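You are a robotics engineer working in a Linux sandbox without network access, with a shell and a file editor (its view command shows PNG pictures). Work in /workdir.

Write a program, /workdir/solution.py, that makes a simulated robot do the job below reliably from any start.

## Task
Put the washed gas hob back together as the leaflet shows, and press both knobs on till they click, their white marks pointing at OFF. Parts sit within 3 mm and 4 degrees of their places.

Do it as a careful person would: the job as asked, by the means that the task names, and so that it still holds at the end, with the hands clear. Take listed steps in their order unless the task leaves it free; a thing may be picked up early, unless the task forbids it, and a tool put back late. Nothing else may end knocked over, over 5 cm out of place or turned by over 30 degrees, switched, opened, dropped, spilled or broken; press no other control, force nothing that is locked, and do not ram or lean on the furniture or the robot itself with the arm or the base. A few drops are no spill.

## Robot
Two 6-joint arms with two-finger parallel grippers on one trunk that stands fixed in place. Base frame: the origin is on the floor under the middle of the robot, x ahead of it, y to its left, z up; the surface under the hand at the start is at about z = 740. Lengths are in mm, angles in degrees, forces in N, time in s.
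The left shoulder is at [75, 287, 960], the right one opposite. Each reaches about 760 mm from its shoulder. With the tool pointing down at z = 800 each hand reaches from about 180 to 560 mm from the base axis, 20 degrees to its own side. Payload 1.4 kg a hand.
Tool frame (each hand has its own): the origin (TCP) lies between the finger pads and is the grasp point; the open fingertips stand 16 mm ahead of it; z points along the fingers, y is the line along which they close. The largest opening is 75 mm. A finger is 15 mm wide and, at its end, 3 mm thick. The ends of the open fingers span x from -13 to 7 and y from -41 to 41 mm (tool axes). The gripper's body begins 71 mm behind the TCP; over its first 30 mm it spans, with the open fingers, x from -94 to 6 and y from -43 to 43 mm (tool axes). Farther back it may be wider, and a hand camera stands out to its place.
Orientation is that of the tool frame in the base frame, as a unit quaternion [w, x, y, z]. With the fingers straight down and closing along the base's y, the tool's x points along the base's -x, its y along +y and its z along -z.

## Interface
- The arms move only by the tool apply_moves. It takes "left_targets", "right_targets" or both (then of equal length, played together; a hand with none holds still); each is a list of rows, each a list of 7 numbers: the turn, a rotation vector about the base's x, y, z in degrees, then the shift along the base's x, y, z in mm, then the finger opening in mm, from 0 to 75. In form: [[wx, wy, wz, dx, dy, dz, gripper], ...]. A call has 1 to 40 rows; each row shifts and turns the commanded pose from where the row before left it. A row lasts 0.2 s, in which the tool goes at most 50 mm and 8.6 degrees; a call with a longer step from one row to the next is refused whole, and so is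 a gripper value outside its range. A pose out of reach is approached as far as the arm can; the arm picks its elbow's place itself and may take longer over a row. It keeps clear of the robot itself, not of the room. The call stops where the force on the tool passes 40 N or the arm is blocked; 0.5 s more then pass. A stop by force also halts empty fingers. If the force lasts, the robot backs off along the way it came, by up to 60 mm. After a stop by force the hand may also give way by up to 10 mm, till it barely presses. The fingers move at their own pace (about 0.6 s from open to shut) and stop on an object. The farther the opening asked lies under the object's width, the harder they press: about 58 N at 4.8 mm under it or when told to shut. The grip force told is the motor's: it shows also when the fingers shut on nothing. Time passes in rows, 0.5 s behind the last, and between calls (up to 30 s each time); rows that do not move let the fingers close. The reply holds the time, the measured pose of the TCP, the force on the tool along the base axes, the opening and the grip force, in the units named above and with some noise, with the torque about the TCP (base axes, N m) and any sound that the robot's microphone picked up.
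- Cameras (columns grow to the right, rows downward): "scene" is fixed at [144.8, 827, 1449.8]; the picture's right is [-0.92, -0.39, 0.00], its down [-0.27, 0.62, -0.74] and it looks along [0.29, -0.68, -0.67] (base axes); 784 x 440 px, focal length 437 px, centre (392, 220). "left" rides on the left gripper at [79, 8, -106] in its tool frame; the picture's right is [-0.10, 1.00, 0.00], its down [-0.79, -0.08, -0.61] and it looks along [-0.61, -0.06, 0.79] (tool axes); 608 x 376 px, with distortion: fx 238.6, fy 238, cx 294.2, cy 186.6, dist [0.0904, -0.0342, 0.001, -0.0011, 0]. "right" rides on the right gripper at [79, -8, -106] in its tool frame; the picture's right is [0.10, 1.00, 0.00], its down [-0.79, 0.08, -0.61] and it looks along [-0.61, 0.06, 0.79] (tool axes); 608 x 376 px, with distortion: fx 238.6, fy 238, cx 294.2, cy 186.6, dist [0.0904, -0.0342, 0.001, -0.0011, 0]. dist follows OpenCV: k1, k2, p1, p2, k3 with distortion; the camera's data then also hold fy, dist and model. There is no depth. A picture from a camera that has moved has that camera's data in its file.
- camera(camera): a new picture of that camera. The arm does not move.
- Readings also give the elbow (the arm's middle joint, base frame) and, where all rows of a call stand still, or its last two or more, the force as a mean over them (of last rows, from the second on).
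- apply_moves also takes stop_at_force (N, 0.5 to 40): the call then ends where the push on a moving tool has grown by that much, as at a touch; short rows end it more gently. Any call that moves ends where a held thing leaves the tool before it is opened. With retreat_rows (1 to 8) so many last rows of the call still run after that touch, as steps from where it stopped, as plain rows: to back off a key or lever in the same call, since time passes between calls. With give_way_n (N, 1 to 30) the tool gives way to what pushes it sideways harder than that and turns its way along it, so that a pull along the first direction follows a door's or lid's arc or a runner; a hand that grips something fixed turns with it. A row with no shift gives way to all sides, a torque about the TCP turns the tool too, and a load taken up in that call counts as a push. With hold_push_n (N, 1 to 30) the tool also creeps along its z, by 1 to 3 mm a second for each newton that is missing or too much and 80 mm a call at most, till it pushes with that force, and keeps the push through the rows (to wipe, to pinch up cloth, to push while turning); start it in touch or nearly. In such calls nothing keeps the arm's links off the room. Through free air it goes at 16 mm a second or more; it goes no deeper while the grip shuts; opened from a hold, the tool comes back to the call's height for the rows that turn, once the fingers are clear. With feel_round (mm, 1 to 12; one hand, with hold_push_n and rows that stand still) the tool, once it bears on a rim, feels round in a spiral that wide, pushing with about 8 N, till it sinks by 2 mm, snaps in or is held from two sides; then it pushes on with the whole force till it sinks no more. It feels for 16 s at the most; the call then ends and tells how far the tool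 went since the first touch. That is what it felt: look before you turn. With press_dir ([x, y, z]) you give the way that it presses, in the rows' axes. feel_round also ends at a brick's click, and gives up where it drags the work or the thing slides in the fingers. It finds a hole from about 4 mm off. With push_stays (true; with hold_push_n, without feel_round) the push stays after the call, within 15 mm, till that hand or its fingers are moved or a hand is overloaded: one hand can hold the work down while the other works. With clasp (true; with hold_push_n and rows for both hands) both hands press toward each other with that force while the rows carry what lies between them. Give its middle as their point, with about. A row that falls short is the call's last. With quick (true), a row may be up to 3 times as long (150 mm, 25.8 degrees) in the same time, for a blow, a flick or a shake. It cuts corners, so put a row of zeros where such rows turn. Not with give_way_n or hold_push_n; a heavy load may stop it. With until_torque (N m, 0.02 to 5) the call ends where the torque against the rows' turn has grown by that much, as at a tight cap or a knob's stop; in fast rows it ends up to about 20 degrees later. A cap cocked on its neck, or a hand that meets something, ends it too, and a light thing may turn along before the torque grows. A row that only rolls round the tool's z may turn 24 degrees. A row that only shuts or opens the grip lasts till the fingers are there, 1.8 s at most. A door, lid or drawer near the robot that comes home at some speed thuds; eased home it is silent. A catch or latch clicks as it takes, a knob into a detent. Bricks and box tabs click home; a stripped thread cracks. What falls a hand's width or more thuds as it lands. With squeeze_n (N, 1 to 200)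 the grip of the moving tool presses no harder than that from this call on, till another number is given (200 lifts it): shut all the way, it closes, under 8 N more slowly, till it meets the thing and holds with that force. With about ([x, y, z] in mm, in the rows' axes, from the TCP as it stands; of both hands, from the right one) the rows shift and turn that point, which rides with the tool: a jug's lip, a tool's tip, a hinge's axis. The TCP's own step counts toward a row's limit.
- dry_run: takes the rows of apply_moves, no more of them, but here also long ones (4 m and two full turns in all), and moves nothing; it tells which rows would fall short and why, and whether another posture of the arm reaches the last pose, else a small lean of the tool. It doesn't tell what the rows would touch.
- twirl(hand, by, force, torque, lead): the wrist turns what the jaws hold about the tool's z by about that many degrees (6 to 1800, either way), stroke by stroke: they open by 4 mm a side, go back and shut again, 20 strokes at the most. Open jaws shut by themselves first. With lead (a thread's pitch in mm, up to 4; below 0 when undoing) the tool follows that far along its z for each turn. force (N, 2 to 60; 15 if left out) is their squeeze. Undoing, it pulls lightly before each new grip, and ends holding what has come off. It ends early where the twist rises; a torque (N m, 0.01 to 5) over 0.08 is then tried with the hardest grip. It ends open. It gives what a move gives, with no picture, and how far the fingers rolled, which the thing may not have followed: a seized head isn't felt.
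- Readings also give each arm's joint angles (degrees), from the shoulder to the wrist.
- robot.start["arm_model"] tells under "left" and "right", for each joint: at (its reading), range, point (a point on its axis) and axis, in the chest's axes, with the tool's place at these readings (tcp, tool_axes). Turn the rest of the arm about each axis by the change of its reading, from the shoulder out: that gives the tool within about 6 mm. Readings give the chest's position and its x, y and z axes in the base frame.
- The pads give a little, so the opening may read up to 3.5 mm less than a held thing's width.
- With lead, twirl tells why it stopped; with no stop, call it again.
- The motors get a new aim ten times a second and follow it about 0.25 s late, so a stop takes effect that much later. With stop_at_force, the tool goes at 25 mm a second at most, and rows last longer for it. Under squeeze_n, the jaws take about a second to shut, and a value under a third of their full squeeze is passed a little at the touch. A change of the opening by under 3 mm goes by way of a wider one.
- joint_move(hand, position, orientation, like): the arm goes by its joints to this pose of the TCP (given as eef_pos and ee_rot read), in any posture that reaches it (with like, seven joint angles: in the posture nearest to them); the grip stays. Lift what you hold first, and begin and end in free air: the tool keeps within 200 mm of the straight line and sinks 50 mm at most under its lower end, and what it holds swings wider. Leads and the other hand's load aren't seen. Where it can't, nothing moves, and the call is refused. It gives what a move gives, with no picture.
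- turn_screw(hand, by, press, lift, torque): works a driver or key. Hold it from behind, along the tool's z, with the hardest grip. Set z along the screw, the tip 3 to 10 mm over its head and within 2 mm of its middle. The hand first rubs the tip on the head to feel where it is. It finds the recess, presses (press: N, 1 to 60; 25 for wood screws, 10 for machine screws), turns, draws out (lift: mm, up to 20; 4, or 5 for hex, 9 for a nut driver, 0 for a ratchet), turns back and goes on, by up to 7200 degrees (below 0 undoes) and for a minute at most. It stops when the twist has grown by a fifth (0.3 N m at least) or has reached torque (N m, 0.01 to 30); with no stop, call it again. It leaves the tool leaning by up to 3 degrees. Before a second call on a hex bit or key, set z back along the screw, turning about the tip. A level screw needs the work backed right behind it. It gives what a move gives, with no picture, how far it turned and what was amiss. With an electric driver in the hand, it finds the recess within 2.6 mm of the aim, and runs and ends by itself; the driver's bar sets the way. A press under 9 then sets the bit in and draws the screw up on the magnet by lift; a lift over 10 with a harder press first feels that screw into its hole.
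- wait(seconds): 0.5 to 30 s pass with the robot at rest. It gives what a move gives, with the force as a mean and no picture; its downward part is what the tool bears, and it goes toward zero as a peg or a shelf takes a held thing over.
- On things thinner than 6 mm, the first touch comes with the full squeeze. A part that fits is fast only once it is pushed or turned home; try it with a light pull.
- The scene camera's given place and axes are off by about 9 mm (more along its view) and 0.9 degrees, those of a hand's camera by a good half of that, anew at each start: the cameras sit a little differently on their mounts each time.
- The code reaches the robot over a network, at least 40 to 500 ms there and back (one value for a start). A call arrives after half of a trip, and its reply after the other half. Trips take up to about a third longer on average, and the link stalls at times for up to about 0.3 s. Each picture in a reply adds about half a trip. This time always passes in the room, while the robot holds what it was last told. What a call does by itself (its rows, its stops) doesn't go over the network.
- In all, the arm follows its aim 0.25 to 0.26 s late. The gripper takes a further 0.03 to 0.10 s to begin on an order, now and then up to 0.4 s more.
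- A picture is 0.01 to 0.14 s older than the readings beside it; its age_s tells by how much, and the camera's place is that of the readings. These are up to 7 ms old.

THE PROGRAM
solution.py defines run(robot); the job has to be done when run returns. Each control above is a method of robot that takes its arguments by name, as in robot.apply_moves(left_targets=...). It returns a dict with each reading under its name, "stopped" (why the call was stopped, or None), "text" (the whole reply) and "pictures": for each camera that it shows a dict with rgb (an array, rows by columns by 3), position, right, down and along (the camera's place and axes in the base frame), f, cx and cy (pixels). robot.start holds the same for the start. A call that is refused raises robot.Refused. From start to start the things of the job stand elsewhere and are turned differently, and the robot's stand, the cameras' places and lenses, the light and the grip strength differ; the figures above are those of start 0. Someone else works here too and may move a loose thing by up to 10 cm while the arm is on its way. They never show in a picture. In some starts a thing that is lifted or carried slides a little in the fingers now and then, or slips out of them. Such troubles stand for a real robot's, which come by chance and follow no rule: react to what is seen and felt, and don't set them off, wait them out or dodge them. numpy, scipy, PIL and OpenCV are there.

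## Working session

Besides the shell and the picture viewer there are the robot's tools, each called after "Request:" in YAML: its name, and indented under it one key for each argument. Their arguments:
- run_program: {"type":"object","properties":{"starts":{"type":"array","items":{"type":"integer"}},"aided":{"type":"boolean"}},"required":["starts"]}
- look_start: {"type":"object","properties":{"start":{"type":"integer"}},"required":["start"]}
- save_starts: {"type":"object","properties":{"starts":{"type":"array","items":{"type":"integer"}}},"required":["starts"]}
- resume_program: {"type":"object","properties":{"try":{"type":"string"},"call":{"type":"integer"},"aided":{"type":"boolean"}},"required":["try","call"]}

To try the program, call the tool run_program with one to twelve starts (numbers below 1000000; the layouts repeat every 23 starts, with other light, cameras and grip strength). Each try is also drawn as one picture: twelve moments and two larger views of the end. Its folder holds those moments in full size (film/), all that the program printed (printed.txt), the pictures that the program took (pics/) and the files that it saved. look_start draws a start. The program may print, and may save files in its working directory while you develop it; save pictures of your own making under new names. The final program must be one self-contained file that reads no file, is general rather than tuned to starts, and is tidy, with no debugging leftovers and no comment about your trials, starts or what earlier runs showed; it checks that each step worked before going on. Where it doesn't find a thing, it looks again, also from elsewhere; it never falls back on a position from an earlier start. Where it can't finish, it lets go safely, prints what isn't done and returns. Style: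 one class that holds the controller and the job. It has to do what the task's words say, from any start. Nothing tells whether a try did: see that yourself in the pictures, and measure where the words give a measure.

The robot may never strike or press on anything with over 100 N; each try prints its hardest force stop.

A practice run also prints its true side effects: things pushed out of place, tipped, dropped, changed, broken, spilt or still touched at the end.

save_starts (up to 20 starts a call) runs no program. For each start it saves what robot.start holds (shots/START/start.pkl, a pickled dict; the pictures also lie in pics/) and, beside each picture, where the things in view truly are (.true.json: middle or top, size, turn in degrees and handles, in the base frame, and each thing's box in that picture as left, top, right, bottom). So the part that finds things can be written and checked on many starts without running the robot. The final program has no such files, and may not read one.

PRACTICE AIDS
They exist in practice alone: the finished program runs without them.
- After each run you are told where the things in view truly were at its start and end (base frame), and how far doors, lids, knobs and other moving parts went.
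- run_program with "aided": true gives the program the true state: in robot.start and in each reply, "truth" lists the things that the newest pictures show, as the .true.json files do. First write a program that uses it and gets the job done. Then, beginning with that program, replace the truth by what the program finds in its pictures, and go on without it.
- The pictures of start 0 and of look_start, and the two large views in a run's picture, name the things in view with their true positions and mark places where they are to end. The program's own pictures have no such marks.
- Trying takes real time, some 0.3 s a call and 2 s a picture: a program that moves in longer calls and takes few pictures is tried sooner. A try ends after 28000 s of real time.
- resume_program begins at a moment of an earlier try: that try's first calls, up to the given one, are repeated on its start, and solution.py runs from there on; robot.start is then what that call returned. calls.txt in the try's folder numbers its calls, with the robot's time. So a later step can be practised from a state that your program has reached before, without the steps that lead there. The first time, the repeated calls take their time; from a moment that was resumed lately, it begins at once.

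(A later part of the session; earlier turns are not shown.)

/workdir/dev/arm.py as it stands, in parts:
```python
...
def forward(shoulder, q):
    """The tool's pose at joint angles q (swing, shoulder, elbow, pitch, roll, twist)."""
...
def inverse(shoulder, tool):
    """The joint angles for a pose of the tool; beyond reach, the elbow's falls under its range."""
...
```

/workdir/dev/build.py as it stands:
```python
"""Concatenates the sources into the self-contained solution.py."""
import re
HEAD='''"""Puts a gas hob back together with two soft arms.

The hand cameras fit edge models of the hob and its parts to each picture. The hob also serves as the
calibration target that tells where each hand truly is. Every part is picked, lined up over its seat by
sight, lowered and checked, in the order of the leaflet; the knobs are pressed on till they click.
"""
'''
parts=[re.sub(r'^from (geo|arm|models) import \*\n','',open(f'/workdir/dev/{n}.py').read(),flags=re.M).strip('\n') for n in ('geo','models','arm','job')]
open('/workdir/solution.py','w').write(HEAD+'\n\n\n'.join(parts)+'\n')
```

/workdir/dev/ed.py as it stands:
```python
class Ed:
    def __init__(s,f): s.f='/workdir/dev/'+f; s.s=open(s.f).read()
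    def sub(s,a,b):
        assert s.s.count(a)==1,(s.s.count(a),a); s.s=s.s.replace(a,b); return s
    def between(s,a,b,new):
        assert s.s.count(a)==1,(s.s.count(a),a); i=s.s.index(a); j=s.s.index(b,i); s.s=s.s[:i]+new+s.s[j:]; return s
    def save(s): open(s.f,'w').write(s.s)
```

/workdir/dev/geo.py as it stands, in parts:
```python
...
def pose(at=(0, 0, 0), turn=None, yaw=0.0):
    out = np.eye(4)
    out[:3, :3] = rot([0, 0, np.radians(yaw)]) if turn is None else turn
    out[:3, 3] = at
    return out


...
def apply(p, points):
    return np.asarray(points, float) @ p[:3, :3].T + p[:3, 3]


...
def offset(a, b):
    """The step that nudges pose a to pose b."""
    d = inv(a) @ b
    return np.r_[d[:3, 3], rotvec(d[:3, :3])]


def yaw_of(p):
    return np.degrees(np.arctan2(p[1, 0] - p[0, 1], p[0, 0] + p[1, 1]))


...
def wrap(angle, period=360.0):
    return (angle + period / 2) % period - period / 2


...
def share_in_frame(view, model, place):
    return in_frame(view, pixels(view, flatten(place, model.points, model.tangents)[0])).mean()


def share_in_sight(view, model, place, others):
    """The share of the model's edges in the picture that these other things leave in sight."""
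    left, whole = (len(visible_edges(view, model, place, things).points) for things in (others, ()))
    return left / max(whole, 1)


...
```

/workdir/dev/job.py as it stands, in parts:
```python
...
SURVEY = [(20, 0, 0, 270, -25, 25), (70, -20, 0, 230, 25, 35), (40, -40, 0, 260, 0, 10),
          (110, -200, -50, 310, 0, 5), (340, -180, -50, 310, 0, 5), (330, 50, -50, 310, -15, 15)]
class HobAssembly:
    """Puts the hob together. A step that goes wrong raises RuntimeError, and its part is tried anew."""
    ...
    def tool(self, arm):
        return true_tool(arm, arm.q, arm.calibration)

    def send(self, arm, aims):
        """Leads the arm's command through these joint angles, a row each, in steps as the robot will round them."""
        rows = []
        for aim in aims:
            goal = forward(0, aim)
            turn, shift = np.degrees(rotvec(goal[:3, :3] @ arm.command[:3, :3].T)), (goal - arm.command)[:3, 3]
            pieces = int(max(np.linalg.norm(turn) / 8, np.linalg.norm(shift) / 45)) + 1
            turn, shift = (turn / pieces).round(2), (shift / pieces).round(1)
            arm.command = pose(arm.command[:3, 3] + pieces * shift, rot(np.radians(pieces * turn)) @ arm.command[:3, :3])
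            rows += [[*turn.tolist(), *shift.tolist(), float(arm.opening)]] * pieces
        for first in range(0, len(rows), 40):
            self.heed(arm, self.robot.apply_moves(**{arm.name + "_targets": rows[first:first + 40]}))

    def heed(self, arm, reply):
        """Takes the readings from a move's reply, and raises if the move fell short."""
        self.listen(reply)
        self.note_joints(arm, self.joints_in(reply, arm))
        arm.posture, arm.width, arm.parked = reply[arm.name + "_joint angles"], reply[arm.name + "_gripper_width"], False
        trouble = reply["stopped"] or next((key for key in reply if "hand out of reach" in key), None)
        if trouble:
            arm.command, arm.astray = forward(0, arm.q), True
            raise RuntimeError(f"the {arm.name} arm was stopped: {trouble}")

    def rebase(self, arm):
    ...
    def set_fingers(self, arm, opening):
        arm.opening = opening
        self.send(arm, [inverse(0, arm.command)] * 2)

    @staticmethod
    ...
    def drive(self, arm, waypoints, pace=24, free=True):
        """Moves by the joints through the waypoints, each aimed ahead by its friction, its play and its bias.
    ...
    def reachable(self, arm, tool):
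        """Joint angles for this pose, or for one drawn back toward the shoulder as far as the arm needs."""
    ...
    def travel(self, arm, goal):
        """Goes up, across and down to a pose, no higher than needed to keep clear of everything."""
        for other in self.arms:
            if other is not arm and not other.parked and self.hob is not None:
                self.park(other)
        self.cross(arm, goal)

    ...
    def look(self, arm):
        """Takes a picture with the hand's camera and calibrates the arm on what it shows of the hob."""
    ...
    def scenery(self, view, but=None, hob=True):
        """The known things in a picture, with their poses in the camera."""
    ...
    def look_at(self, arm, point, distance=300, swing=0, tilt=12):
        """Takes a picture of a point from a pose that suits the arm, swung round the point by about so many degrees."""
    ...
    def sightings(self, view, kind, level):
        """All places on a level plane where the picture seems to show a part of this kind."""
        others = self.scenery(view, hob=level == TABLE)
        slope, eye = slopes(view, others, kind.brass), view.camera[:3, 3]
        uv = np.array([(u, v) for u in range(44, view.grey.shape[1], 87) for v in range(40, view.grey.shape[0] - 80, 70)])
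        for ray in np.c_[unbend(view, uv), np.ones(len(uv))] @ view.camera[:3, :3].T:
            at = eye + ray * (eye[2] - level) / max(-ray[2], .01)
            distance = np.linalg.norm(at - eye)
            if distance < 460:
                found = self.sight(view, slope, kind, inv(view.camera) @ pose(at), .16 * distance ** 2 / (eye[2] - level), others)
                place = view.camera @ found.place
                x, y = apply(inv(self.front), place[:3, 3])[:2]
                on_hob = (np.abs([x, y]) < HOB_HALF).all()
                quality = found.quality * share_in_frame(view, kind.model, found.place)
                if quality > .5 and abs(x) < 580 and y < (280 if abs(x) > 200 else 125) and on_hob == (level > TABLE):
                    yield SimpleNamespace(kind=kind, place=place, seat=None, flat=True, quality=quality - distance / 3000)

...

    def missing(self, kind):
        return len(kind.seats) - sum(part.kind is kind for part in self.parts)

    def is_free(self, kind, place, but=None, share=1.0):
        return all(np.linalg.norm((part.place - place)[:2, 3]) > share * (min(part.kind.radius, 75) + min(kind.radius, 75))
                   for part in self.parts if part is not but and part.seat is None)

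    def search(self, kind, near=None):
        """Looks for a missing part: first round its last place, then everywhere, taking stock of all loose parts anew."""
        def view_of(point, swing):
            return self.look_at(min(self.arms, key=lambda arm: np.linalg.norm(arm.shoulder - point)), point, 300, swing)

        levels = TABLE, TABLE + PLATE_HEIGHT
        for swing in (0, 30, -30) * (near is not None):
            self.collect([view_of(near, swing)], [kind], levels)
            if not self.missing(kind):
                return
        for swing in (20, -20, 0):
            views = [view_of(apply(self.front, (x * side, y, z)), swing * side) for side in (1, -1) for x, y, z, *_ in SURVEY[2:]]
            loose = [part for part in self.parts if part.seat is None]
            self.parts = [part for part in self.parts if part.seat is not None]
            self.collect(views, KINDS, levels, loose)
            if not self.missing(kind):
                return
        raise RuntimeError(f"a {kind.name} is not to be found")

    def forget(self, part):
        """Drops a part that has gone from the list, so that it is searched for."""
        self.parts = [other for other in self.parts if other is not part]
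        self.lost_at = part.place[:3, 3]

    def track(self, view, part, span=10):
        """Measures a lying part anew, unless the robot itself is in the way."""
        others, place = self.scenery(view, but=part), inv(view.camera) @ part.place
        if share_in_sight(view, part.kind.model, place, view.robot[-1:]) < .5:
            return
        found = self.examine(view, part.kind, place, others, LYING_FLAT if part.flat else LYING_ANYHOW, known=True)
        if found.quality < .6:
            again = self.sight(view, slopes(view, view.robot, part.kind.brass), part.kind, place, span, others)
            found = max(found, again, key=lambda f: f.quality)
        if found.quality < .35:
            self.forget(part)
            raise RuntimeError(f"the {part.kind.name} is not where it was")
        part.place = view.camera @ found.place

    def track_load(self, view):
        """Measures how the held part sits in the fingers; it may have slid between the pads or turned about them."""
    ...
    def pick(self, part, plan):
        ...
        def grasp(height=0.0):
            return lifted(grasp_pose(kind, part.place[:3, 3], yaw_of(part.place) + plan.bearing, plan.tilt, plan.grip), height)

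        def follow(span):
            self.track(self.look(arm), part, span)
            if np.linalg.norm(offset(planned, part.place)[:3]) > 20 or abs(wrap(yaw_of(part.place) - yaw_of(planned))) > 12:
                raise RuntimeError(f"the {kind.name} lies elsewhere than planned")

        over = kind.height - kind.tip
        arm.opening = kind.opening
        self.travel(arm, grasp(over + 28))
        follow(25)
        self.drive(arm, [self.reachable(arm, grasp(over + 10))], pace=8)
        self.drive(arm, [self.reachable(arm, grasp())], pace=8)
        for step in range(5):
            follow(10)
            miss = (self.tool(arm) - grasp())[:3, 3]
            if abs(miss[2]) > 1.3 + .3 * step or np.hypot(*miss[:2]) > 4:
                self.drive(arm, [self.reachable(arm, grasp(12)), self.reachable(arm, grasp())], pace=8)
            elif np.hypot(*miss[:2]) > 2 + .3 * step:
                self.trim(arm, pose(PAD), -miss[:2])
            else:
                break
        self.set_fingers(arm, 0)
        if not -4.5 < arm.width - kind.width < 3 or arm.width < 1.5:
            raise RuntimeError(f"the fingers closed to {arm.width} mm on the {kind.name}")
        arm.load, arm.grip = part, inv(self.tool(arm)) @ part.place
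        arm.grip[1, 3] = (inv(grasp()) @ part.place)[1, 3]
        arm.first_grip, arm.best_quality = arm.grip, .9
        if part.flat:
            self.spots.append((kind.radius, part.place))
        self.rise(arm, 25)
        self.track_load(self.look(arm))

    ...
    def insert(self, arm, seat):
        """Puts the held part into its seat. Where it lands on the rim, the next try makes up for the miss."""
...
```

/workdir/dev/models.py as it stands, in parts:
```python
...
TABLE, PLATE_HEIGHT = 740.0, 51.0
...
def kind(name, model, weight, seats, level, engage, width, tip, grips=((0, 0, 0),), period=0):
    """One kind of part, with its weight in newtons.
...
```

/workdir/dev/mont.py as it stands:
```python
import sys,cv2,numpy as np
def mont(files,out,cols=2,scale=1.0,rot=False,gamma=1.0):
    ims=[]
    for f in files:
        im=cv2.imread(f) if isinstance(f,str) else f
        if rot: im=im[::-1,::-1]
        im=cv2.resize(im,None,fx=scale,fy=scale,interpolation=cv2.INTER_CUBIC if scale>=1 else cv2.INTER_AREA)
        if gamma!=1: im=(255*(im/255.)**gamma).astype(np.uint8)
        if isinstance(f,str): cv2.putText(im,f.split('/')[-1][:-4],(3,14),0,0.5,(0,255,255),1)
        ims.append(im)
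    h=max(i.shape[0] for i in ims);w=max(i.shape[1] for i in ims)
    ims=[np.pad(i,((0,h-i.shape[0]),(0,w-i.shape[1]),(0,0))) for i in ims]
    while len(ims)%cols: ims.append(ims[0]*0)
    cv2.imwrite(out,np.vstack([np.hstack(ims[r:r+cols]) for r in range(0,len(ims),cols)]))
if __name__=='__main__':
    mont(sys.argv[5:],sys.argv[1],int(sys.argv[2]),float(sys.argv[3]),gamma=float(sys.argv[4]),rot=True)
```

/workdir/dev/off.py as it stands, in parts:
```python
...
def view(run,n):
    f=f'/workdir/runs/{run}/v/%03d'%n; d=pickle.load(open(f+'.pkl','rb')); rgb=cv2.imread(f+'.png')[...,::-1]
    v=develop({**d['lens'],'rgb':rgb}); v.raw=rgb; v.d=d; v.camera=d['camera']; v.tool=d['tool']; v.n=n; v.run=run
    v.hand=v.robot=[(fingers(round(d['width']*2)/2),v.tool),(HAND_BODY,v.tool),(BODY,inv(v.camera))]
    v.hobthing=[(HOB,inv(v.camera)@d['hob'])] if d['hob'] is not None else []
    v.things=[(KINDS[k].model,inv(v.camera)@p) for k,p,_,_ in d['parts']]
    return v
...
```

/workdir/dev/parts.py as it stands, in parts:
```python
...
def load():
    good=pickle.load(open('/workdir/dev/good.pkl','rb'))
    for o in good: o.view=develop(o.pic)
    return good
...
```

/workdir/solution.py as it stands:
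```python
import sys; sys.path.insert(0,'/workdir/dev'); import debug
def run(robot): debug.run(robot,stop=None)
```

```bash
cd /workdir; W=200 dev/lg 030_start24 262 290; cat /tmp/rq.py; python3 /tmp/rq.py 032_start40 425 445;  python3 /tmp/rq.py 030_start24 266 280
```

```text
262 look 104 right hob 0.88 265 innov [-0.2 -0.1 -0.1 | 0 0 0.0]
262 load q 0.90 0.00 [0.3 0.1 -0.9 | -0.1 0.6 -0.4] off [-3.6 0.4 8.5 | 0 0.9 0.3]
263 drive [4.6 -0.3 4.4] err [-4.6 0.4 -4.9] bias [-0. -0.7 -0.3 -1.8 0. -0.]
264 look 105 right hob 0.86 255 innov [0.1 -0.2 0 | 0 0 -0.0]
264 load q 0.89 0.00 [0.3 0.1 -0.9 | -0.1 0.6 -0.4] off [-3.4 0.3 8.0 | 0.1 0.7 0.3]
265 drive [4.5 0.5 5.1] err [-4.2 -0.3 -5.4] bias [-0. -0.8 -0.3 -1.8 0. -0.]
266 look 106 right hob 0.87 261 innov [0 0 0 | 0 0 0.0]
266 load q 0.90 0.00 [0.3 0 -0.9 | -0.1 0.5 -0.4] off [-3.4 0.5 7.5 | 0 0.9 0.2]
267 drive [4.2 0.3 5.4] err [-4.8 -0.6 -5.6] bias [-0. -0.8 -0.2 -1.8 0. -0.]
268 look 107 right hob 0.88 260 innov [0 -0.1 0 | 0 0 -0.0]
268 load q 0.87 0.00 [0.3 0 -1.0 | -0.1 0.6 -0.5] off [-4.1 0 7.1 | -0.1 1.2 0.2]
269 drive [4.5 1.3 5.4] err [-4.1 -0.8 -4.7] bias [-0. -0.8 -0.2 -1.8 0. -0.]
270 press [-0.7 0.4 -13.4] err [2. -0.2 6.1] bias [-0. -0.8 -0.2 -1.8 0. -0.] F [0.7 1. -2.7]
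271 press [-0.1 0.1 -7.3] err [1. -0.1 4.8] bias [-0. -0.8 -0.2 -1.8 0. -0.] F [-1.2 0.4 -1.2]
272 look 108 right hob 0.87 240 innov [-0.4 -0.5 0.3 | 0.1 0 0.0]
272 load q 0.72 0.73 [0.3 -0.1 -0.9 | -0.3 0.5 -0.4] off [-0.4 0.2 -0.8 | 0.1 0.2 0.1]
274 REPLY ["right hand out of reach, approached as far as the arm can: row 1 (row 1: the arm can't take that pose from this posture; short by 0 mm and 3.0 degrees)"]
274 TROUBLE the right arm was stopped: right hand out of reach, approached as far as the arm can
274 RECOVER left None 19.8
274 RECOVER right None 19.8
275 fingers 33.8 33.8 moved [0. 0. 0.]
277 RECOVER left None 19.8
277 RECOVER right None 33.8
278 fingers 47.8 47.9 moved [-0.6 -0.7 -1.1]
280 RECOVER left None 19.8
280 RECOVER right None 47.9
281 fingers 61.9 61.8 moved [-1.1 -0.4 -0.5]
283 RECOVER left None 19.8
283 RECOVER right None 61.8
284 fingers 75 74.9 moved [-0.2 -0.2 0.4]
285 REPLY ['right hand out of reach, approached as far as the arm can: row 6 (row 6: the arm is stretched; short by 8.0 mm and 0 degrees)']
285 RECOVER left None 19.8
285 RECOVER right None 74.9
286 fingers 75 74.9 moved [1.7 0.7 -5.4]
287 drive [-49.2 -16.5 40.] err [4.2 2.7 6.9] bias [-0. -0.6 -0.8 -0.4 0. -0.]
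287 PLAN pan support right grip (-47, 0, 0) tilt 34 az 0 -> -0 cost 1.1 final [632.6 -132.9 791.] 0.1s
288 cross right [578. -133.1 883.8] err [7.3 6.3 0.3]
289 look 109 right hob 0.83 171 innov [-0.1 1.0 -0.3 | -0.1 -0.2 0.1]
289 examine pan support q 0.89 share 0.89 n 279 [0.7 0.4 0.9 | 0.1 -0.2 0.0]
290 drive [-7.2 -4.7 -17.7] err [10.5 2.1 9.] bias [-0.1 -1.1 0.7 -0.8 0. -0.]
import sys; sys.path.insert(0,'/workdir/dev')
from off import *
np.set_printoptions(precision=1)
for r in pickle.load(open(f'/workdir/runs/{sys.argv[1]}/rec.pkl','rb')):
    if int(sys.argv[2])<=r['n']<=int(sys.argv[3]): print(r['n'],'q0',np.degrees(r['q0']),'goal',np.degrees(r['w'][-1]),'aim',np.degrees(r['aim']),'q',np.degrees(r['q']))
425 q0 [-65.7  60.2  57.8  29.   -1.9  -3.3] goal [-21.1  -8.2 141.1  18.5 -13.7 -29.5] aim [-21.2  -8.5 141.2  18.1 -13.8 -29.4] q [-21.6  -8.3 141.   18.2 -13.5 -29.2]
427 q0 [-21.6  -8.3 141.   18.2 -13.5 -29.2] goal [-21.3  -6.  144.3  11.7 -13.9 -29.5] aim [-20.8  -5.9 144.7  10.8 -14.4 -29.9] q [-21.2  -6.  143.9  11.6 -13.8 -29.4]
429 q0 [-21.2  -6.  143.9  11.6 -13.8 -29.4] goal [-21.2  -6.  143.9  12.1 -13.8 -29.4] aim [-21.2  -6.3 144.2  12.1 -13.8 -29.4] q [-21.3  -6.1 144.2  11.7 -13.8 -29.4]
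431 q0 [-21.3  -6.1 144.2  11.7 -13.8 -29.4] goal [-21.3  -1.1 145.6   8.  -13.8 -29.4] aim [-21.2  -0.9 146.2   7.2 -13.9 -29.4] q [-21.3  -1.7 145.8   7.6 -14.  -29.3]
442 q0 [-21.2  -1.6 146.2   6.8 -14.3 -29.3] goal [-21.2  -8.2 140.8  18.7 -14.3 -29.4] aim [-20.8  -8.9 140.8  19.1 -14.3 -29.3] q [-21.   -8.3 141.4  18.7 -14.3 -29.3]
443 q0 [-21.   -8.3 141.4  18.7 -14.3 -29.3] goal [-33.8  14.5 113.5  50.9   2.9 -39.9] aim [-33.2  14.9 113.8  50.4   2.9 -39.9] q [-33.4  14.  113.6  50.6   2.9 -39.9]
445 q0 [-33.4  14.  113.6  50.6   2.9 -39.9] goal [-33.7  16.  116.1  46.6   2.9 -40.6] aim [-34.2  16.5 116.5  46.3   2.9 -41. ] q [-33.9  15.8 116.2  46.6   2.9 -40.5]
267 q0 [ 21.6  40.7 102.  -18.6 -17.9 -12.3] goal [ 21.6  40.6 102.1 -20.3 -18.3 -12.1] aim [ 21.6  39.6 101.4 -25.6 -18.8 -12.3] q [ 21.6  40.7 102.  -18.2 -17.9 -12.3]
269 q0 [ 21.6  40.7 102.  -18.2 -17.9 -12.3] goal [ 21.6  40.7 102.2 -20.4 -18.3 -12.1] aim [ 21.6  39.6 101.5 -25.7 -18.8 -12.3] q [ 21.6  40.6 102.1 -18.7 -17.8 -12.3]
270 q0 [ 21.6  40.6 102.1 -18.7 -17.8 -12.3] goal [ 21.6  42.4 102.4 -20.3 -17.8 -12.3] aim [ 21.6  41.4 101.8 -25.5 -18.3 -12.3] q [ 21.5  41.8 102.4 -20.5 -17.9 -12.4]
271 q0 [ 21.5  41.8 102.4 -20.5 -17.9 -12.4] goal [ 21.5  42.9 102.6 -21.8 -17.9 -12.4] aim [ 21.5  41.8 102.  -27.1 -18.4 -12.4] q [ 21.4  42.3 102.4 -21.3 -17.9 -12.3]
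```

```bash
cd /workdir/dev; PYTHONPATH=. python3 - <<'E'
from ed import Ed
e=Ed('job.py')
e.sub('''            self.heed(arm, self.robot.apply_moves(**{arm.name + "_targets": rows[first:first + 40]}))
''','''            trouble = self.heed(arm, self.robot.apply_moves(**{arm.name + "_targets": rows[first:first + 40]}))
            if trouble:
                raise RuntimeError(f"the {arm.name} arm was stopped: {trouble}")
''')
e.sub('''"""Takes the readings from a move's reply, and raises if the move fell short."""''','''"""Takes the readings from a move's reply, and tells why the move fell short, if it did."""''')
e.sub('''            arm.command, arm.astray = forward(0, arm.q), True
            raise RuntimeError(f"the {arm.name} arm was stopped: {trouble}")
''','''            arm.command, arm.astray = forward(0, arm.q), True
        return trouble
''')
e.sub('''        self.send(arm, [inverse(0, arm.command)] * 2)
''','''        self.heed(arm, self.robot.apply_moves(**{arm.name + "_targets": [[0, 0, 0, 0, 0, 0, float(opening)]] * 2}))
''')
e.between('''                quality = found.quality * share_in_frame''','''    def missing''','''                on_table = abs(x) < 580 and y < (280 if abs(x) > 200 else 125) and not on_hob
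                if (on_table and found.quality > .5) if level == TABLE else (on_hob and found.quality > .65):
                    quality = found.quality * share_in_frame(view, kind.model, found.place) - distance / 3000
                    if quality > .2:
                        yield SimpleNamespace(kind=kind, place=place, seat=None, flat=True, quality=quality)

    def collect(self, views, kinds, levels=(TABLE,), earlier=()):
        """Adds the missing parts, the clearest first, from what these pictures show and from an earlier list."""
        seen = [part for view in views if view for kind in kinds if self.missing(kind) for level in levels
                for part in self.sightings(view, kind, level)]
        for part in earlier:
            part.quality *= .8
        for part in sorted([*seen, *earlier], key=lambda part: -part.quality):
            if self.missing(part.kind) and self.is_free(part.kind, part.place, share=.7):
                self.parts.append(part)
                self.wall = min(self.wall, part.place[1, 3] - min(part.kind.radius, 70) - 10)

''')
e.sub('''        for swing in (20, -20, 0):
            views = [view_of(apply(self.front, (x * side, y, z)), swing * side) for side in (1, -1) for x, y, z, *_ in SURVEY[2:]]
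''','''        for swing, outward, away in ((20, 60, -50), (-20, -40, 50), (0, 70, 20)):
            views = [view_of(apply(self.front, ((x + outward) * side, y + away, z)), swing * side)
                     for side in (1, -1) for x, y, z, *_ in SURVEY[2:]]
''')
e.save()
E
cat off.py plans.py /tmp/r12.py; ls ../runs | tr '\n' ' '
```

```text
"""Offline access to the views that debug.py saved."""
import sys,glob,pickle; sys.path.insert(0,'/workdir/dev')
from job import *
from util import draw,fitsize,bundle
from mont import mont
np.set_printoptions(precision=2,suppress=True,linewidth=200)
def view(run,n):
    f=f'/workdir/runs/{run}/v/%03d'%n; d=pickle.load(open(f+'.pkl','rb')); rgb=cv2.imread(f+'.png')[...,::-1]
    v=develop({**d['lens'],'rgb':rgb}); v.raw=rgb; v.d=d; v.camera=d['camera']; v.tool=d['tool']; v.n=n; v.run=run
    v.hand=v.robot=[(fingers(round(d['width']*2)/2),v.tool),(HAND_BODY,v.tool),(BODY,inv(v.camera))]
    v.hobthing=[(HOB,inv(v.camera)@d['hob'])] if d['hob'] is not None else []
    v.things=[(KINDS[k].model,inv(v.camera)@p) for k,p,_,_ in d['parts']]
    return v
def views(run): return [view(run,int(f[-7:-4])) for f in sorted(glob.glob(f'/workdir/runs/{run}/v/[0-9]*.pkl'))]
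def state(run,i=0): return pickle.load(open(sorted(glob.glob(f'/workdir/runs/{run}/v/state*.pkl'),key=lambda f:int(f.split('state')[-1][:-4]))[i],'rb'))
def crop(v,place,r,size=300,things=None,gamma=.7,others=()):
    uv=pixels(v,place[:2,3]/place[2,3]); s=r*240/place[2,3]+5; k=size/(2*s)
    im=(255*np.clip(v.rgb/200,0,1)**gamma).astype('u1')[...,::-1].copy()
    A=np.array([[-k,0,size/2+k*uv[0]],[0,-k,size/2+k*uv[1]]]); im=cv2.warpAffine(im,A,(size,size),flags=cv2.INTER_CUBIC)
    for i,(m,p) in enumerate(things or []):
        e=visible_edges(v,m,p,list(others)+[t for j,t in enumerate(things) if j!=i])
        if len(e.points):
            for q,sn in zip(pixels(v,flatten(p,e.points,e.tangents)[0])@A[:,:2].T+A[:,2],e.sense): cv2.circle(im,(int(q[0]*8),int(q[1]*8)),9,(0,255,0) if sn else (255,0,255),-1,shift=3)
    cv2.putText(im,str(v.n),(3,14),0,.5,(0,255,255),1); return im
"""Offline: plan all legs for the saved layouts from the truth."""
import sys,pickle,json,glob; sys.path.insert(0,'/workdir/dev')
from job import *
def layout(n):
    T={}
    for f in glob.glob(f'/workdir/shots/{n}/pics/*.true.json')+glob.glob(f'/workdir/shots/{n+23}/pics/*.true.json'):
        d=json.load(open(f)); d=d if isinstance(d,list) else d.get('things',d)
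        for t in d:
            m=t['centre']; T[(t['name'],round(m[0]/15),round(m[1]/15))]=(t['name'],np.array(m),t['yaw'])
    return list(T.values())
def setup(n):
    s=HobAssembly(SimpleNamespace(start=pickle.load(open(f'/workdir/shots/{n}/start.pkl','rb'))))
    for name,m,yaw in layout(n):
        if name=='gas hob': s.hob=pose((*m[:2],791),yaw=yaw); s.front=s.hob@pose(yaw=0 if s.hob[0,1]>0 else 180)
        for k in KINDS:
            if k.name==name: s.parts.append(SimpleNamespace(kind=k,place=pose((*m[:2],740),yaw=yaw),seat=None,flat=True))
    s.wall=min([-460]+[p.place[1,3]-min(p.kind.radius,70)-10 for p in s.parts])
    return s
if __name__=='__main__':
  for n in map(int,sys.argv[1:]):
    s=setup(n); out=[]
    for k in KINDS:
        for i,seat in enumerate(k.seats):
            s.tried=[]; seat=s.hob@seat; o=''
            for leg in range(4):
                c=[p for p in s.parts if p.kind is k and p.seat is None]
                if not c: o='?'; break
                p=max(c,key=lambda p:apply(inv(s.hob),p.place[:3,3])[0]*k.seats[i][0,3])
                try: pl=s.plan(p,seat)
                except RuntimeError: o+='NONE'; p.place=seat; p.seat=i; break
                s.spots.append((k.radius,p.place)); p.place=pl.target; s.tried=[]
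                T=grasp_pose(k,p.place[:3,3],yaw_of(p.place)+pl.bearing,pl.tilt,pl.grip); el=np.degrees(joints_for(pl.arm,lifted(T,15))[2])
                if pl.final: o+='%s%d/%.0f/e%.0f'%(pl.arm.name[0],pl.tilt,pl.cost,el); p.seat=i; break
                o+='R'
            out.append(o)
    print(n,s.hob[:2,3],*out)
import sys; sys.path.insert(0,'/workdir/dev')
from plans import *
s=setup(12); hob0=s.hob.copy()
for d in (0,45,80,100,120,140):
    s.hob=pose((-d,0,0))@hob0; s.front=s.hob@pose(yaw=180)
    s.parts=[SimpleNamespace(kind=k,place=s.hob@seat,seat=i,flat=False) for k in KINDS[:6] for i,seat in enumerate(k.seats)]
    for k in KINDS[6:]:
        for i,seat in enumerate(k.seats):
            seat=s.hob@seat; res=[]
            for arm in s.arms:
                G=[(az,t) for az in range(-180,180,10) for t in range(-80,81,5)]
                T=[grasp_pose(k,seat[:3,3],az,t,(0,0,0)) for az,t in G]
                q=np.array([joints_for(arm,lifted(t,10)) for t in T]); room=room_in_joints(q)
                ok=np.flatnonzero(room>-8)
                if len(ok):
                    gap=s.clearance(arm,np.array(T)[ok],k.opening,1)
                    res+=[(min(room[j],20)+min(g,8)*2,arm.name,G[j],round(room[j]),round(g),np.degrees(q[j]).round().astype(int).tolist()) for j,g in zip(ok,gap)]
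            res.sort(key=lambda r:-r[0]); print(d,k.name,i,res[0][1:] if res else None)
002_start1 004_start17 005_start17 006_start11 006_start18 007_start21 008_start21 008_start3 009_start3 010_start3 011_start3 012_start3 013_start3 014_start3 015_start3 016_start3 017_start3 018_start3 019_start3 020_start17 020_start3 020_start8 021_start1 021_start21 021_start8 022_start8 023_start8 024_start21 024_start7 025_start1 025_start13 025_start17 025_start5 026_start0 026_start13 026_start17 026_start18 027_start2 027_start4 027_start6 027_start9 028_start10 028_start11 028_start14 028_start15 028_start16 028_start9 029_start12 029_start19 029_start20 029_start22 030_start23 030_start24 030_start26 030_start28 030_start30 030_start31 030_start36 030_start40 030_start41 030_start44 030_start48 030_start63 031_start24 032_start24 032_start26 032_start31 032_start40 032_start63 
```

```bash
cd /workdir; cat > dev/survtest.py <<'E'
"""Offline: the survey's finds against the truth, for saved runs."""
import sys; sys.path.insert(0,'/workdir/dev')
from off import *
import re
cv2.setNumThreads(1)
for run in sys.argv[1:]:
    log=open(f'/workdir/runs/{run}/log.txt').read().split('found')[0]
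    looks=re.findall(r'look (\d+) (\w+)',log)
    ns=[int(n) for side in ('left','right') for n,_ in [l for l in looks if l[1]==side][-3:]]
    vs=[view(run,n) for n in ns]
    s=HobAssembly.__new__(HobAssembly); s.parts=[]; s.wall=-460; s.hob=vs[-1].d['hob']; s.front=s.hob@pose(yaw=0 if s.hob[0,1]>0 else 180)
    T={}
    for n,_ in looks:
        for t in pickle.load(open(f'/workdir/runs/{run}/v/%03d.pkl'%int(n),'rb'))['truth'] or []: T[(t['name'],round(t['centre'][0]/15),round(t['centre'][1]/15))]=t
    H=[pose(t['centre'],yaw=t['yaw']) for t in T.values() if t['name']=='gas hob'][0]
    for v in vs: v.arm=SimpleNamespace(load=None)
    s.collect(vs,KINDS); bad=[]
    for p in s.parts:
        at=apply(H@inv(s.hob),p.place[:3,3]); d=min([np.hypot(*(at-t['centre'])[:2]) for t in T.values() if t['name']==p.kind.name]+[999])
        if d>10: bad.append((p.kind.name,round(d),round(p.quality,2)))
    print(run,'missing',[k.name for k in KINDS if s.missing(k)],'bad',bad,'minq %.2f'%min(p.quality for p in s.parts),flush=True)
E
R=$(ls runs | grep -E "^0(26|27|28|29|30|32)"); echo $R | xargs -n 18 -P 2 sh -c 'OMP_NUM_THREADS=1 OPENBLAS_NUM_THREADS=1 timeout 570 python3 dev/survtest.py "$@"' _ 2>&1 | sort
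```

```text
026_start0 missing [] bad [] minq 0.54
026_start13 missing [] bad [] minq 0.59
026_start17 missing [] bad [] minq 0.35
026_start18 missing ['pan support'] bad [] minq 0.48
027_start2 missing [] bad [] minq 0.57
027_start4 missing [] bad [] minq 0.57
027_start6 missing [] bad [] minq 0.56
027_start9 missing [] bad [] minq 0.59
028_start10 missing [] bad [] minq 0.61
028_start11 missing [] bad [] minq 0.58
028_start14 missing [] bad [] minq 0.50
028_start15 missing [] bad [] minq 0.27
028_start16 missing [] bad [] minq 0.63
028_start9 missing [] bad [] minq 0.60
029_start12 missing [] bad [] minq 0.56
029_start19 missing [] bad [] minq 0.56
029_start20 missing [] bad [] minq 0.56
030_start23 missing [] bad [] minq 0.54
030_start24 missing [] bad [] minq 0.59
030_start26 missing [] bad [] minq 0.64
030_start28 missing [] bad [] minq 0.69
030_start30 missing [] bad [] minq 0.53
030_start31 missing [] bad [] minq 0.53
030_start36 missing [] bad [] minq 0.56
030_start40 missing [] bad [] minq 0.37
030_start41 missing [] bad [] minq 0.52
030_start44 missing [] bad [] minq 0.56
030_start48 missing [] bad [] minq 0.56
030_start63 missing [] bad [] minq 0.40
032_start24 missing [] bad [] minq 0.61
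032_start26 missing [] bad [] minq 0.64
032_start31 missing [] bad [] minq 0.54
032_start40 missing [] bad [] minq 0.37
032_start63 missing [] bad [] minq 0.36
```

```bash
cd /workdir; python3 dev/build.py; cp solution.py dev/solution_v3.py; python3 -c "import solution"; wc solution.py
```

```text
 1366  9354 73811 solution.py
```

Request:
run_program:
  starts: [86,49,54]

```text
start 86: the program ran to its end; ended at 554 s after 271 calls; force stops 0; side effects: none; picture: runs/033_start86/film.png
truly, at the start (base frame, mm): gas hob middle [418.0, 102.0, 776.0], turned -84.0 degrees; drip ring middle [282.0, 421.0, 748.0], turned -98.0 degrees; large burner crown middle [227.0, -213.0, 749.0], turned -91.0 degrees; large burner cap middle [202.0, 219.0, 748.0], turned 8.0 degrees; pan support middle [479.0, 424.0, 765.0], turned 54.0 degrees; knob bezel middle [232.0, 148.0, 744.0], turned -90.0 degrees; drip ring middle [222.0, -347.0, 748.0], turned 159.0 degrees; small burner crown middle [212.0, 316.0, 749.0], turned 89.0 degrees; small burner cap middle [312.0, -216.0, 748.0], turned -81.0 degrees; pan support middle [546.0, -281.0, 765.0], turned 100.0 degrees; knob bezel middle [222.0, 91.0, 744.0], turned -1.0 degrees; hob knob middle [219.0, 18.0, 755.0], turned -73.0 degrees; hob knob middle [381.0, -262.0, 755.0], turned -137.0 degrees; leaflet middle [683.0, 48.0, 873.0], turned -92.0 degrees
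truly, at the end (base frame, mm): gas hob middle [418.0, 102.0, 776.0], turned -84.0 degrees; drip ring middle [443.0, 197.0, 798.0], turned -172.0 degrees; large burner crown middle [441.0, 197.0, 811.0], turned -154.0 degrees; large burner cap middle [217.0, 309.0, 748.0], turned 3.0 degrees; pan support middle [479.0, 424.0, 765.0], turned 54.0 degrees; knob bezel middle [232.0, 148.0, 744.0], turned -90.0 degrees; drip ring middle [462.0, 12.0, 798.0], turned -91.0 degrees; small burner crown middle [461.0, 12.0, 811.0], turned 115.0 degrees; small burner cap middle [312.0, -216.0, 748.0], turned -81.0 degrees; pan support middle [546.0, -281.0, 765.0], turned 100.0 degrees; knob bezel middle [222.0, 91.0, 744.0], turned -1.0 degrees; hob knob middle [219.0, 18.0, 755.0], turned -73.0 degrees; hob knob middle [381.0, -262.0, 755.0], turned -137.0 degrees
Trying again: the fingers closed to 0.0 mm on the large burner cap
Trying again: the fingers closed to 0.0 mm on the large burner cap
Trying again: the fingers closed to 0.0 mm on the large burner cap
Trying again: the fingers closed to 0.0 mm on the large burner cap
Trying again: the fingers closed to 0.0 mm on the large burner cap
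Trying again: the fingers closed to 0.0 mm on the large burner cap
Trying again: the fingers closed to 0.0 mm on the large burner cap
Trying again: the fingers closed to 0.0 mm on the large burner cap
Trying again: the fingers closed to 0.0 mm on the large burner cap
Trying again: the fingers closed to 0.0 mm on the large burner cap
Not in place: large burner cap, small burner cap, pan support, pan support, knob bezel, knob bezel, hob knob, hob knob

start 49: the program ran to its end; ended at 775 s after 338 calls; force stops 0; side effects: none; picture: runs/033_start49/film.png
truly, at the start (base frame, mm): gas hob middle [492.0, 12.0, 776.0], turned -95.0 degrees; drip ring middle [441.0, 365.0, 748.0], turned -48.0 degrees; large burner crown middle [267.0, -249.0, 749.0], turned -94.0 degrees; large burner cap middle [275.0, 190.0, 748.0], turned -79.0 degrees; pan support middle [632.0, 351.0, 765.0], turned 159.0 degrees; knob bezel middle [291.0, 15.0, 744.0], turned -83.0 degrees; drip ring middle [301.0, -388.0, 748.0], turned 165.0 degrees; small burner crown middle [303.0, 304.0, 749.0], turned 151.0 degrees; small burner cap middle [264.0, -162.0, 748.0], turned -105.0 degrees; pan support middle [502.0, -358.0, 765.0], turned -121.0 degrees; knob bezel middle [303.0, -51.0, 744.0], turned -105.0 degrees; hob knob middle [280.0, 89.0, 755.0], turned 78.0 degrees; hob knob middle [342.0, -278.0, 755.0], turned -45.0 degrees
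truly, at the end (base frame, mm): gas hob middle [492.0, 12.0, 776.0], turned -95.0 degrees; drip ring middle [534.0, 102.0, 798.0], turned -82.0 degrees; large burner crown middle [534.0, 102.0, 811.0], turned -39.0 degrees; large burner cap middle [534.0, 101.0, 822.0], turned -4.0 degrees; pan support middle [535.0, 102.0, 815.0], turned 175.0 degrees; knob bezel middle [411.0, 113.0, 794.0], turned -38.0 degrees; drip ring middle [518.0, -83.0, 798.0], turned -139.0 degrees; small burner crown middle [518.0, -83.0, 811.0], turned 115.0 degrees; small burner cap middle [518.0, -83.0, 822.0], turned -140.0 degrees; pan support middle [518.0, -83.0, 815.0], turned -95.0 degrees; knob bezel middle [397.0, -72.0, 794.0], turned -140.0 degrees; hob knob middle [412.0, 113.0, 814.0], turned -95.0 degrees; hob knob middle [396.0, -73.0, 814.0], turned -95.0 degrees; colander middle [180.0, 830.0, 953.0], turned 110.0 degrees
The hob is put together.

start 54: the program ran to its end; ended at 812 s after 366 calls; force stops 0; side effects: none; picture: runs/033_start54/film.png
truly, at the start (base frame, mm): gas hob middle [621.0, -15.0, 776.0], turned -90.0 degrees; drip ring middle [484.0, 339.0, 748.0], turned -165.0 degrees; large burner crown middle [430.0, -268.0, 749.0], turned -96.0 degrees; large burner cap middle [402.0, 188.0, 748.0], turned 7.0 degrees; pan support middle [659.0, 299.0, 765.0], turned -108.0 degrees; knob bezel middle [442.0, 89.0, 744.0], turned 140.0 degrees; drip ring middle [492.0, -433.0, 748.0], turned -106.0 degrees; small burner crown middle [502.0, 224.0, 749.0], turned 45.0 degrees; small burner cap middle [444.0, -186.0, 748.0], turned -61.0 degrees; pan support middle [676.0, -326.0, 765.0], turned 101.0 degrees; knob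 bezel middle [417.0, -103.0, 744.0], turned 169.0 degrees; hob knob middle [433.0, 11.0, 755.0], turned 160.0 degrees; hob knob middle [527.0, -304.0, 755.0], turned 165.0 degrees
truly, at the end (base frame, mm): gas hob middle [621.0, -15.0, 776.0], turned -90.0 degrees; drip ring middle [655.0, 78.0, 798.0], turned 179.0 degrees; large burner crown middle [656.0, 79.0, 811.0], turned -57.0 degrees; large burner cap middle [657.0, 79.0, 822.0], turned 37.0 degrees; pan support middle [656.0, 78.0, 815.0], turned -90.0 degrees; knob bezel middle [534.0, 79.0, 794.0], turned 130.0 degrees; drip ring middle [654.0, -108.0, 798.0], turned -43.0 degrees; small burner crown middle [655.0, -108.0, 811.0], turned 45.0 degrees; small burner cap middle [656.0, -108.0, 822.0], turned -61.0 degrees; pan support middle [656.0, -107.0, 815.0], turned 90.0 degrees; knob bezel middle [533.0, -107.0, 794.0], turned 157.0 degrees; hob knob middle [533.0, 79.0, 814.0], turned -92.0 degrees; hob knob middle [533.0, -107.0, 814.0], turned -91.0 degrees
The hob is put together.
```

```bash
cd /workdir; ls runs/033_start86/pics | grep png | tail -42 | tr '\n' ' '; cat dev/mont.py; grep -E "PLAN large burner cap" runs/0[23]*_start{17,40,63}/log.txt | cut -c1-170
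```

```text
174_left.png 177_left.png 180_left.png 182_left.png 184_left.png 186_left.png 192_left.png 195_left.png 200_left.png 203_left.png 206_left.png 208_left.png 210_left.png 212_left.png 217_left.png 221_left.png 226_left.png 229_left.png 231_left.png 233_left.png 236_left.png 238_left.png 243_left.png 246_left.png 248_left.png 250_left.png 256_left.png 259_left.png 261_left.png 263_left.png 265_left.png 268_left.png 273_left.png 276_left.png 282_left.png 285_left.png 287_left.png 289_left.png 291_left.png 293_left.png 298_left.png 302_left.png import sys,cv2,numpy as np
def mont(files,out,cols=2,scale=1.0,rot=False,gamma=1.0):
    ims=[]
    for f in files:
        im=cv2.imread(f) if isinstance(f,str) else f
        if rot: im=im[::-1,::-1]
        im=cv2.resize(im,None,fx=scale,fy=scale,interpolation=cv2.INTER_CUBIC if scale>=1 else cv2.INTER_AREA)
        if gamma!=1: im=(255*(im/255.)**gamma).astype(np.uint8)
        if isinstance(f,str): cv2.putText(im,f.split('/')[-1][:-4],(3,14),0,0.5,(0,255,255),1)
        ims.append(im)
    h=max(i.shape[0] for i in ims);w=max(i.shape[1] for i in ims)
    ims=[np.pad(i,((0,h-i.shape[0]),(0,w-i.shape[1]),(0,0))) for i in ims]
    while len(ims)%cols: ims.append(ims[0]*0)
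    cv2.imwrite(out,np.vstack([np.hstack(ims[r:r+cols]) for r in range(0,len(ims),cols)]))
if __name__=='__main__':
    mont(sys.argv[5:],sys.argv[1],int(sys.argv[2]),float(sys.argv[3]),gamma=float(sys.argv[4]),rot=True)
runs/020_start17/log.txt:127 310 PLAN large burner cap left grip (0, 0, 0) tilt -5 az 10 -> -4 cost 6.2 final [423.8 196.9 814. ] 0.2s
runs/020_start17/log.txt:145 345 PLAN large burner cap left grip (0, 0, 0) tilt 11 az -34 -> -14 cost 2.8 final [423.8 196.9 814. ] 0.2s
runs/026_start17/log.txt:224 510 PLAN large burner cap left grip (0, 0, 0) tilt -12 az 0 -> 46 cost 70.9 final [422.1 195.7 814. ] 1.5s
runs/030_start40/log.txt:177 476 PLAN large burner cap left grip (0, 0, 0) tilt -12 az 10 -> 46 cost 68.3 final [422.8 196.6 814. ] 1.1s
runs/032_start40/log.txt:188 529 PLAN large burner cap left grip (0, 0, 0) tilt 11 az -30 -> -14 cost 3.7 final [423.2 196.1 814. ] 0.3s
runs/032_start40/log.txt:196 544 PLAN large burner cap left grip (0, 0, 0) tilt 20 az 20 -> -24 cost 6.1 final [423.2 196.1 814. ] 1.6s
runs/032_start40/log.txt:204 559 PLAN large burner cap left grip (0, 0, 0) tilt -5 az -0 -> -24 cost 6.4 final [423.2 196.1 814. ] 1.6s
runs/032_start40/log.txt:215 580 PLAN large burner cap left grip (0, 0, 0) tilt 11 az -90 -> -14 cost 7.2 final [423.2 196.1 814. ] 1.5s
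runs/032_start40/log.txt:243 658 PLAN large burner cap left grip (0, 0, 0) tilt -12 az 10 -> -74 cost 71.1 final [423.2 196.1 814. ] 0.8s
runs/030_start63/log.txt:130 305 PLAN large burner cap left grip (0, 0, 0) tilt -12 az 0 -> 36 cost 70.9 final [422.1 196.  814. ] 3.0s
```

```bash
cd /workdir/runs/033_start86/pics; python3 /workdir/dev/mont.py /tmp/p.png 3 .8 .8 174_left.png 177_left.png 180_left.png 182_left.png 192_left.png 195_left.png
```

```text
(no output)
```

View /tmp/p.png

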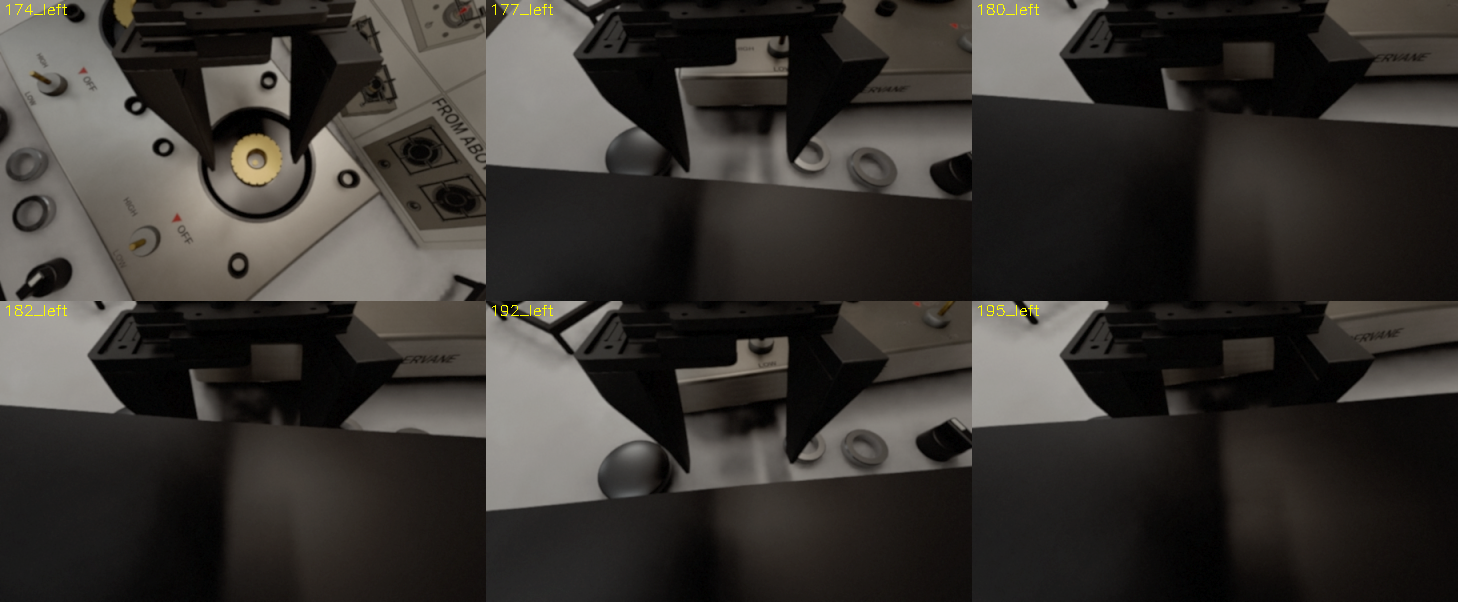

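```bash
cd /workdir; grep -h REPLY runs/0[23]*/log.txt | sed -E 's/^[0-9]+ [0-9]+ +REPLY //; s/[-0-9.]+/N/g' | sort | uniq -c | sort -rn | cut -c1-220 | head -20
cd dev; PYTHONPATH=. python3 - <<'E'
from ed import Ed
e=Ed('job.py')
e.sub('''        """Measures a lying part anew, unless the robot itself is in the way."""
        others, place = self.scenery(view, but=part), inv(view.camera) @ part.place
        if share_in_sight(view, part.kind.model, place, view.robot[-1:]) < .5:
            return
''','''        """Measures a lying part anew, and tells whether it could, since the robot itself may be in the way."""
        if view is None or share_in_sight(view, part.kind.model, inv(view.camera) @ part.place, view.robot[-1:]) < .5:
            return False
        others, place = self.scenery(view, but=part), inv(view.camera) @ part.place
''')
e.sub('''            raise RuntimeError(f"the {part.kind.name} is not where it was")
        part.place = view.camera @ found.place
''','''            raise RuntimeError(f"the {part.kind.name} is not where it was")
        part.place = view.camera @ found.place
        return True
''')
e.between('''        def follow(span):''','''            miss = (self.tool(arm) - grasp())''','''        def follow(view, span):
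            seen = self.track(view, part, span)
            if np.linalg.norm(offset(planned, part.place)[:3]) > 20 or abs(wrap(yaw_of(part.place) - yaw_of(planned))) > 12:
                raise RuntimeError(f"the {kind.name} lies elsewhere than planned")
            return seen

        def hover():
            arm.opening = kind.opening
            self.travel(arm, grasp(over + 28))

        over = kind.height - kind.tip
        hover()
        if not follow(self.look(arm), 25):
            follow(self.look_at(arm, part.place[:3, 3], 260), 25)
            hover()
        self.drive(arm, [self.reachable(arm, grasp(over + 10))], pace=8)
        self.drive(arm, [self.reachable(arm, grasp())], pace=8)
        for step in range(5):
            follow(self.look(arm), 10)
''')
e.sub('''            raise RuntimeError(f"the fingers closed to''','''            self.forget(part)
            raise RuntimeError(f"the fingers closed to''')
e.sub('''place=place, seat=None, flat=True, quality=quality)''','''place=place, seat=None, flat=level == TABLE, quality=quality)''')
e.sub('''            self.collect([view_of(near, swing)], [kind], levels)
''','''            self.collect([view_of(near, swing)], [kind], {*levels, levels[1] + kind.seats[0][2, 3]})
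''')
e.save()
E
```

```text
     75 ['heard: snap']
      9 ['stopped in row N (left hand): the force on the tool passed its limit at N N (the readings are from after the stop); the commanded pose is now the measured one']
      4 ['heard: pop']
      3 ['the right forearm leant on something, up to N N']
      2 ['stopped in row N (left hand): the arm was blocked; the commanded pose is now the measured one']
      2 ["right hand out of reach, approached as far as the arm can: row N (row N: the arm would meet the robot's body; short by N mm and N degrees)"]
      1 ['the right forearm leant on something, up to N N', 'stopped in row N (right hand): the arm was blocked; the commanded pose is now the measured one']
      1 ['stopped in row N (left hand): the held thing left the tool; the commanded pose is now the measured one']
      1 ['right hand out of reach, approached as far as the arm can: row N (row N: the arm is stretched; short by N mm and N degrees)']
      1 ["right hand out of reach, approached as far as the arm can: row N (row N: the arm can't take that pose from this posture; short by N mm and N degrees)"]
      1 ["left hand out of reach, approached as far as the arm can: row N (row N: the arm would meet the robot's body; short by N mm and N degrees)"]
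      1 ["left hand out of reach, approached as far as the arm can: row N (row N: the arm can't take that pose from this posture; short by N mm and N degrees)"]
```

```bash
cd /workdir; grep -E "found|INSTALL|PLAN" runs/029_start12/log.txt | cut -c1-140 | head -40; ls runs/029_start12/v/state*; ls runs/029_start12/film
```

```text
31 77   found hob knob [ 492.7 -178.2  739.8] yaw 57 q 0.90
31 77   found small burner cap [480.1 -89.6 739.7] yaw -0 q 0.89
31 77   found hob knob [449.1  45.4 739.3] yaw -48 q 0.89
31 77   found pan support [ 641.8 -313.8  739.5] yaw -10 q 0.85
31 77   found large burner cap [467.3 318.3 739.9] yaw -0 q 0.84
31 77   found knob bezel [431.4 -20.5 740.1] yaw -0 q 0.72
31 77   found large burner crown [ 419.  -207.4  739.7] yaw -0 q 0.72
31 77   found drip ring [ 468.4 -347.   739.7] yaw -0 q 0.69
31 77   found knob bezel [412.5 157.8 739.8] yaw 0 q 0.67
31 77   found drip ring [454.7 473.2 739.7] yaw 0 q 0.64
31 77   found small burner crown [384.3 291.6 739.7] yaw 0 q 0.58
31 77   found pan support [635.5 398.4 740.7] yaw -15 q 0.56
31 77 INSTALL drip ring 0 real 127 cpu 48
31 77 PLAN drip ring right grip (0, 51.4, -15) tilt 27 az 20 -> 51 cost 0.7 final [628.9 -94.7 791. ] 0.4s
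52 142 INSTALL drip ring 1 real 161 cpu 52
52 142 PLAN drip ring left grip (0, -51.4, 15) tilt 20 az 0 -> -69 cost 0.7 final [626.4  91.3 791. ] 0.4s
78 190 INSTALL large burner crown 0 real 195 cpu 56
78 190 PLAN large burner crown right grip (0, 0, 0) tilt 40 az 10 -> 21 cost 1.7 final [628.9 -94.7 802. ] 0.3s
103 239 INSTALL small burner crown 0 real 230 cpu 60
103 239 PLAN small burner crown left grip (0, 0, 0) tilt 40 az 40 -> -19 cost 3.2 final [626.4  91.3 802. ] 0.2s
124 279 INSTALL large burner cap 0 real 259 cpu 63
124 279 PLAN large burner cap left grip (0, 0, 0) tilt 40 az 0 -> -60 cost 8.6 RELAY [ 419.8 -205.8  739.8] 1.0s
142 314 PLAN large burner cap right grip (0, 0, 0) tilt 40 az 10 -> 21 cost 2.8 final [628.9 -94.7 814. ] 0.2s
165 362 INSTALL small burner cap 0 real 315 cpu 68
165 362 PLAN small burner cap left grip (0, 0, 0) tilt 40 az -40 -> -19 cost 2.2 final [626.4  91.3 814. ] 0.3s
188 408 INSTALL pan support 0 real 348 cpu 71
188 408 PLAN pan support right grip (-47, 0, 0) tilt 34 az -10 -> 1 cost 1.6 final [628.9 -94.7 791. ] 0.0s
220 468 INSTALL pan support 1 real 394 cpu 77
220 468 PLAN pan support left grip (-47, 0, 0) tilt 34 az -15 -> 1 cost 1.3 final [626.4  91.3 791. ] 0.0s
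249 521 INSTALL knob bezel 0 real 437 cpu 82
runs/029_start12/v/state103.pkl
runs/029_start12/v/state124.pkl
runs/029_start12/v/state165.pkl
runs/029_start12/v/state188.pkl
runs/029_start12/v/state220.pkl
runs/029_start12/v/state249.pkl
runs/029_start12/v/state31.pkl
runs/029_start12/v/state52.pkl
runs/029_start12/v/state78.pkl
00_0s.png
01_28s.png
02_51s.png
03_111s.png
04_142s.png
05_175s.png
06_222s.png
07_265s.png
08_341s.png
09_423s.png
10_501s.png
11_610s.png
```

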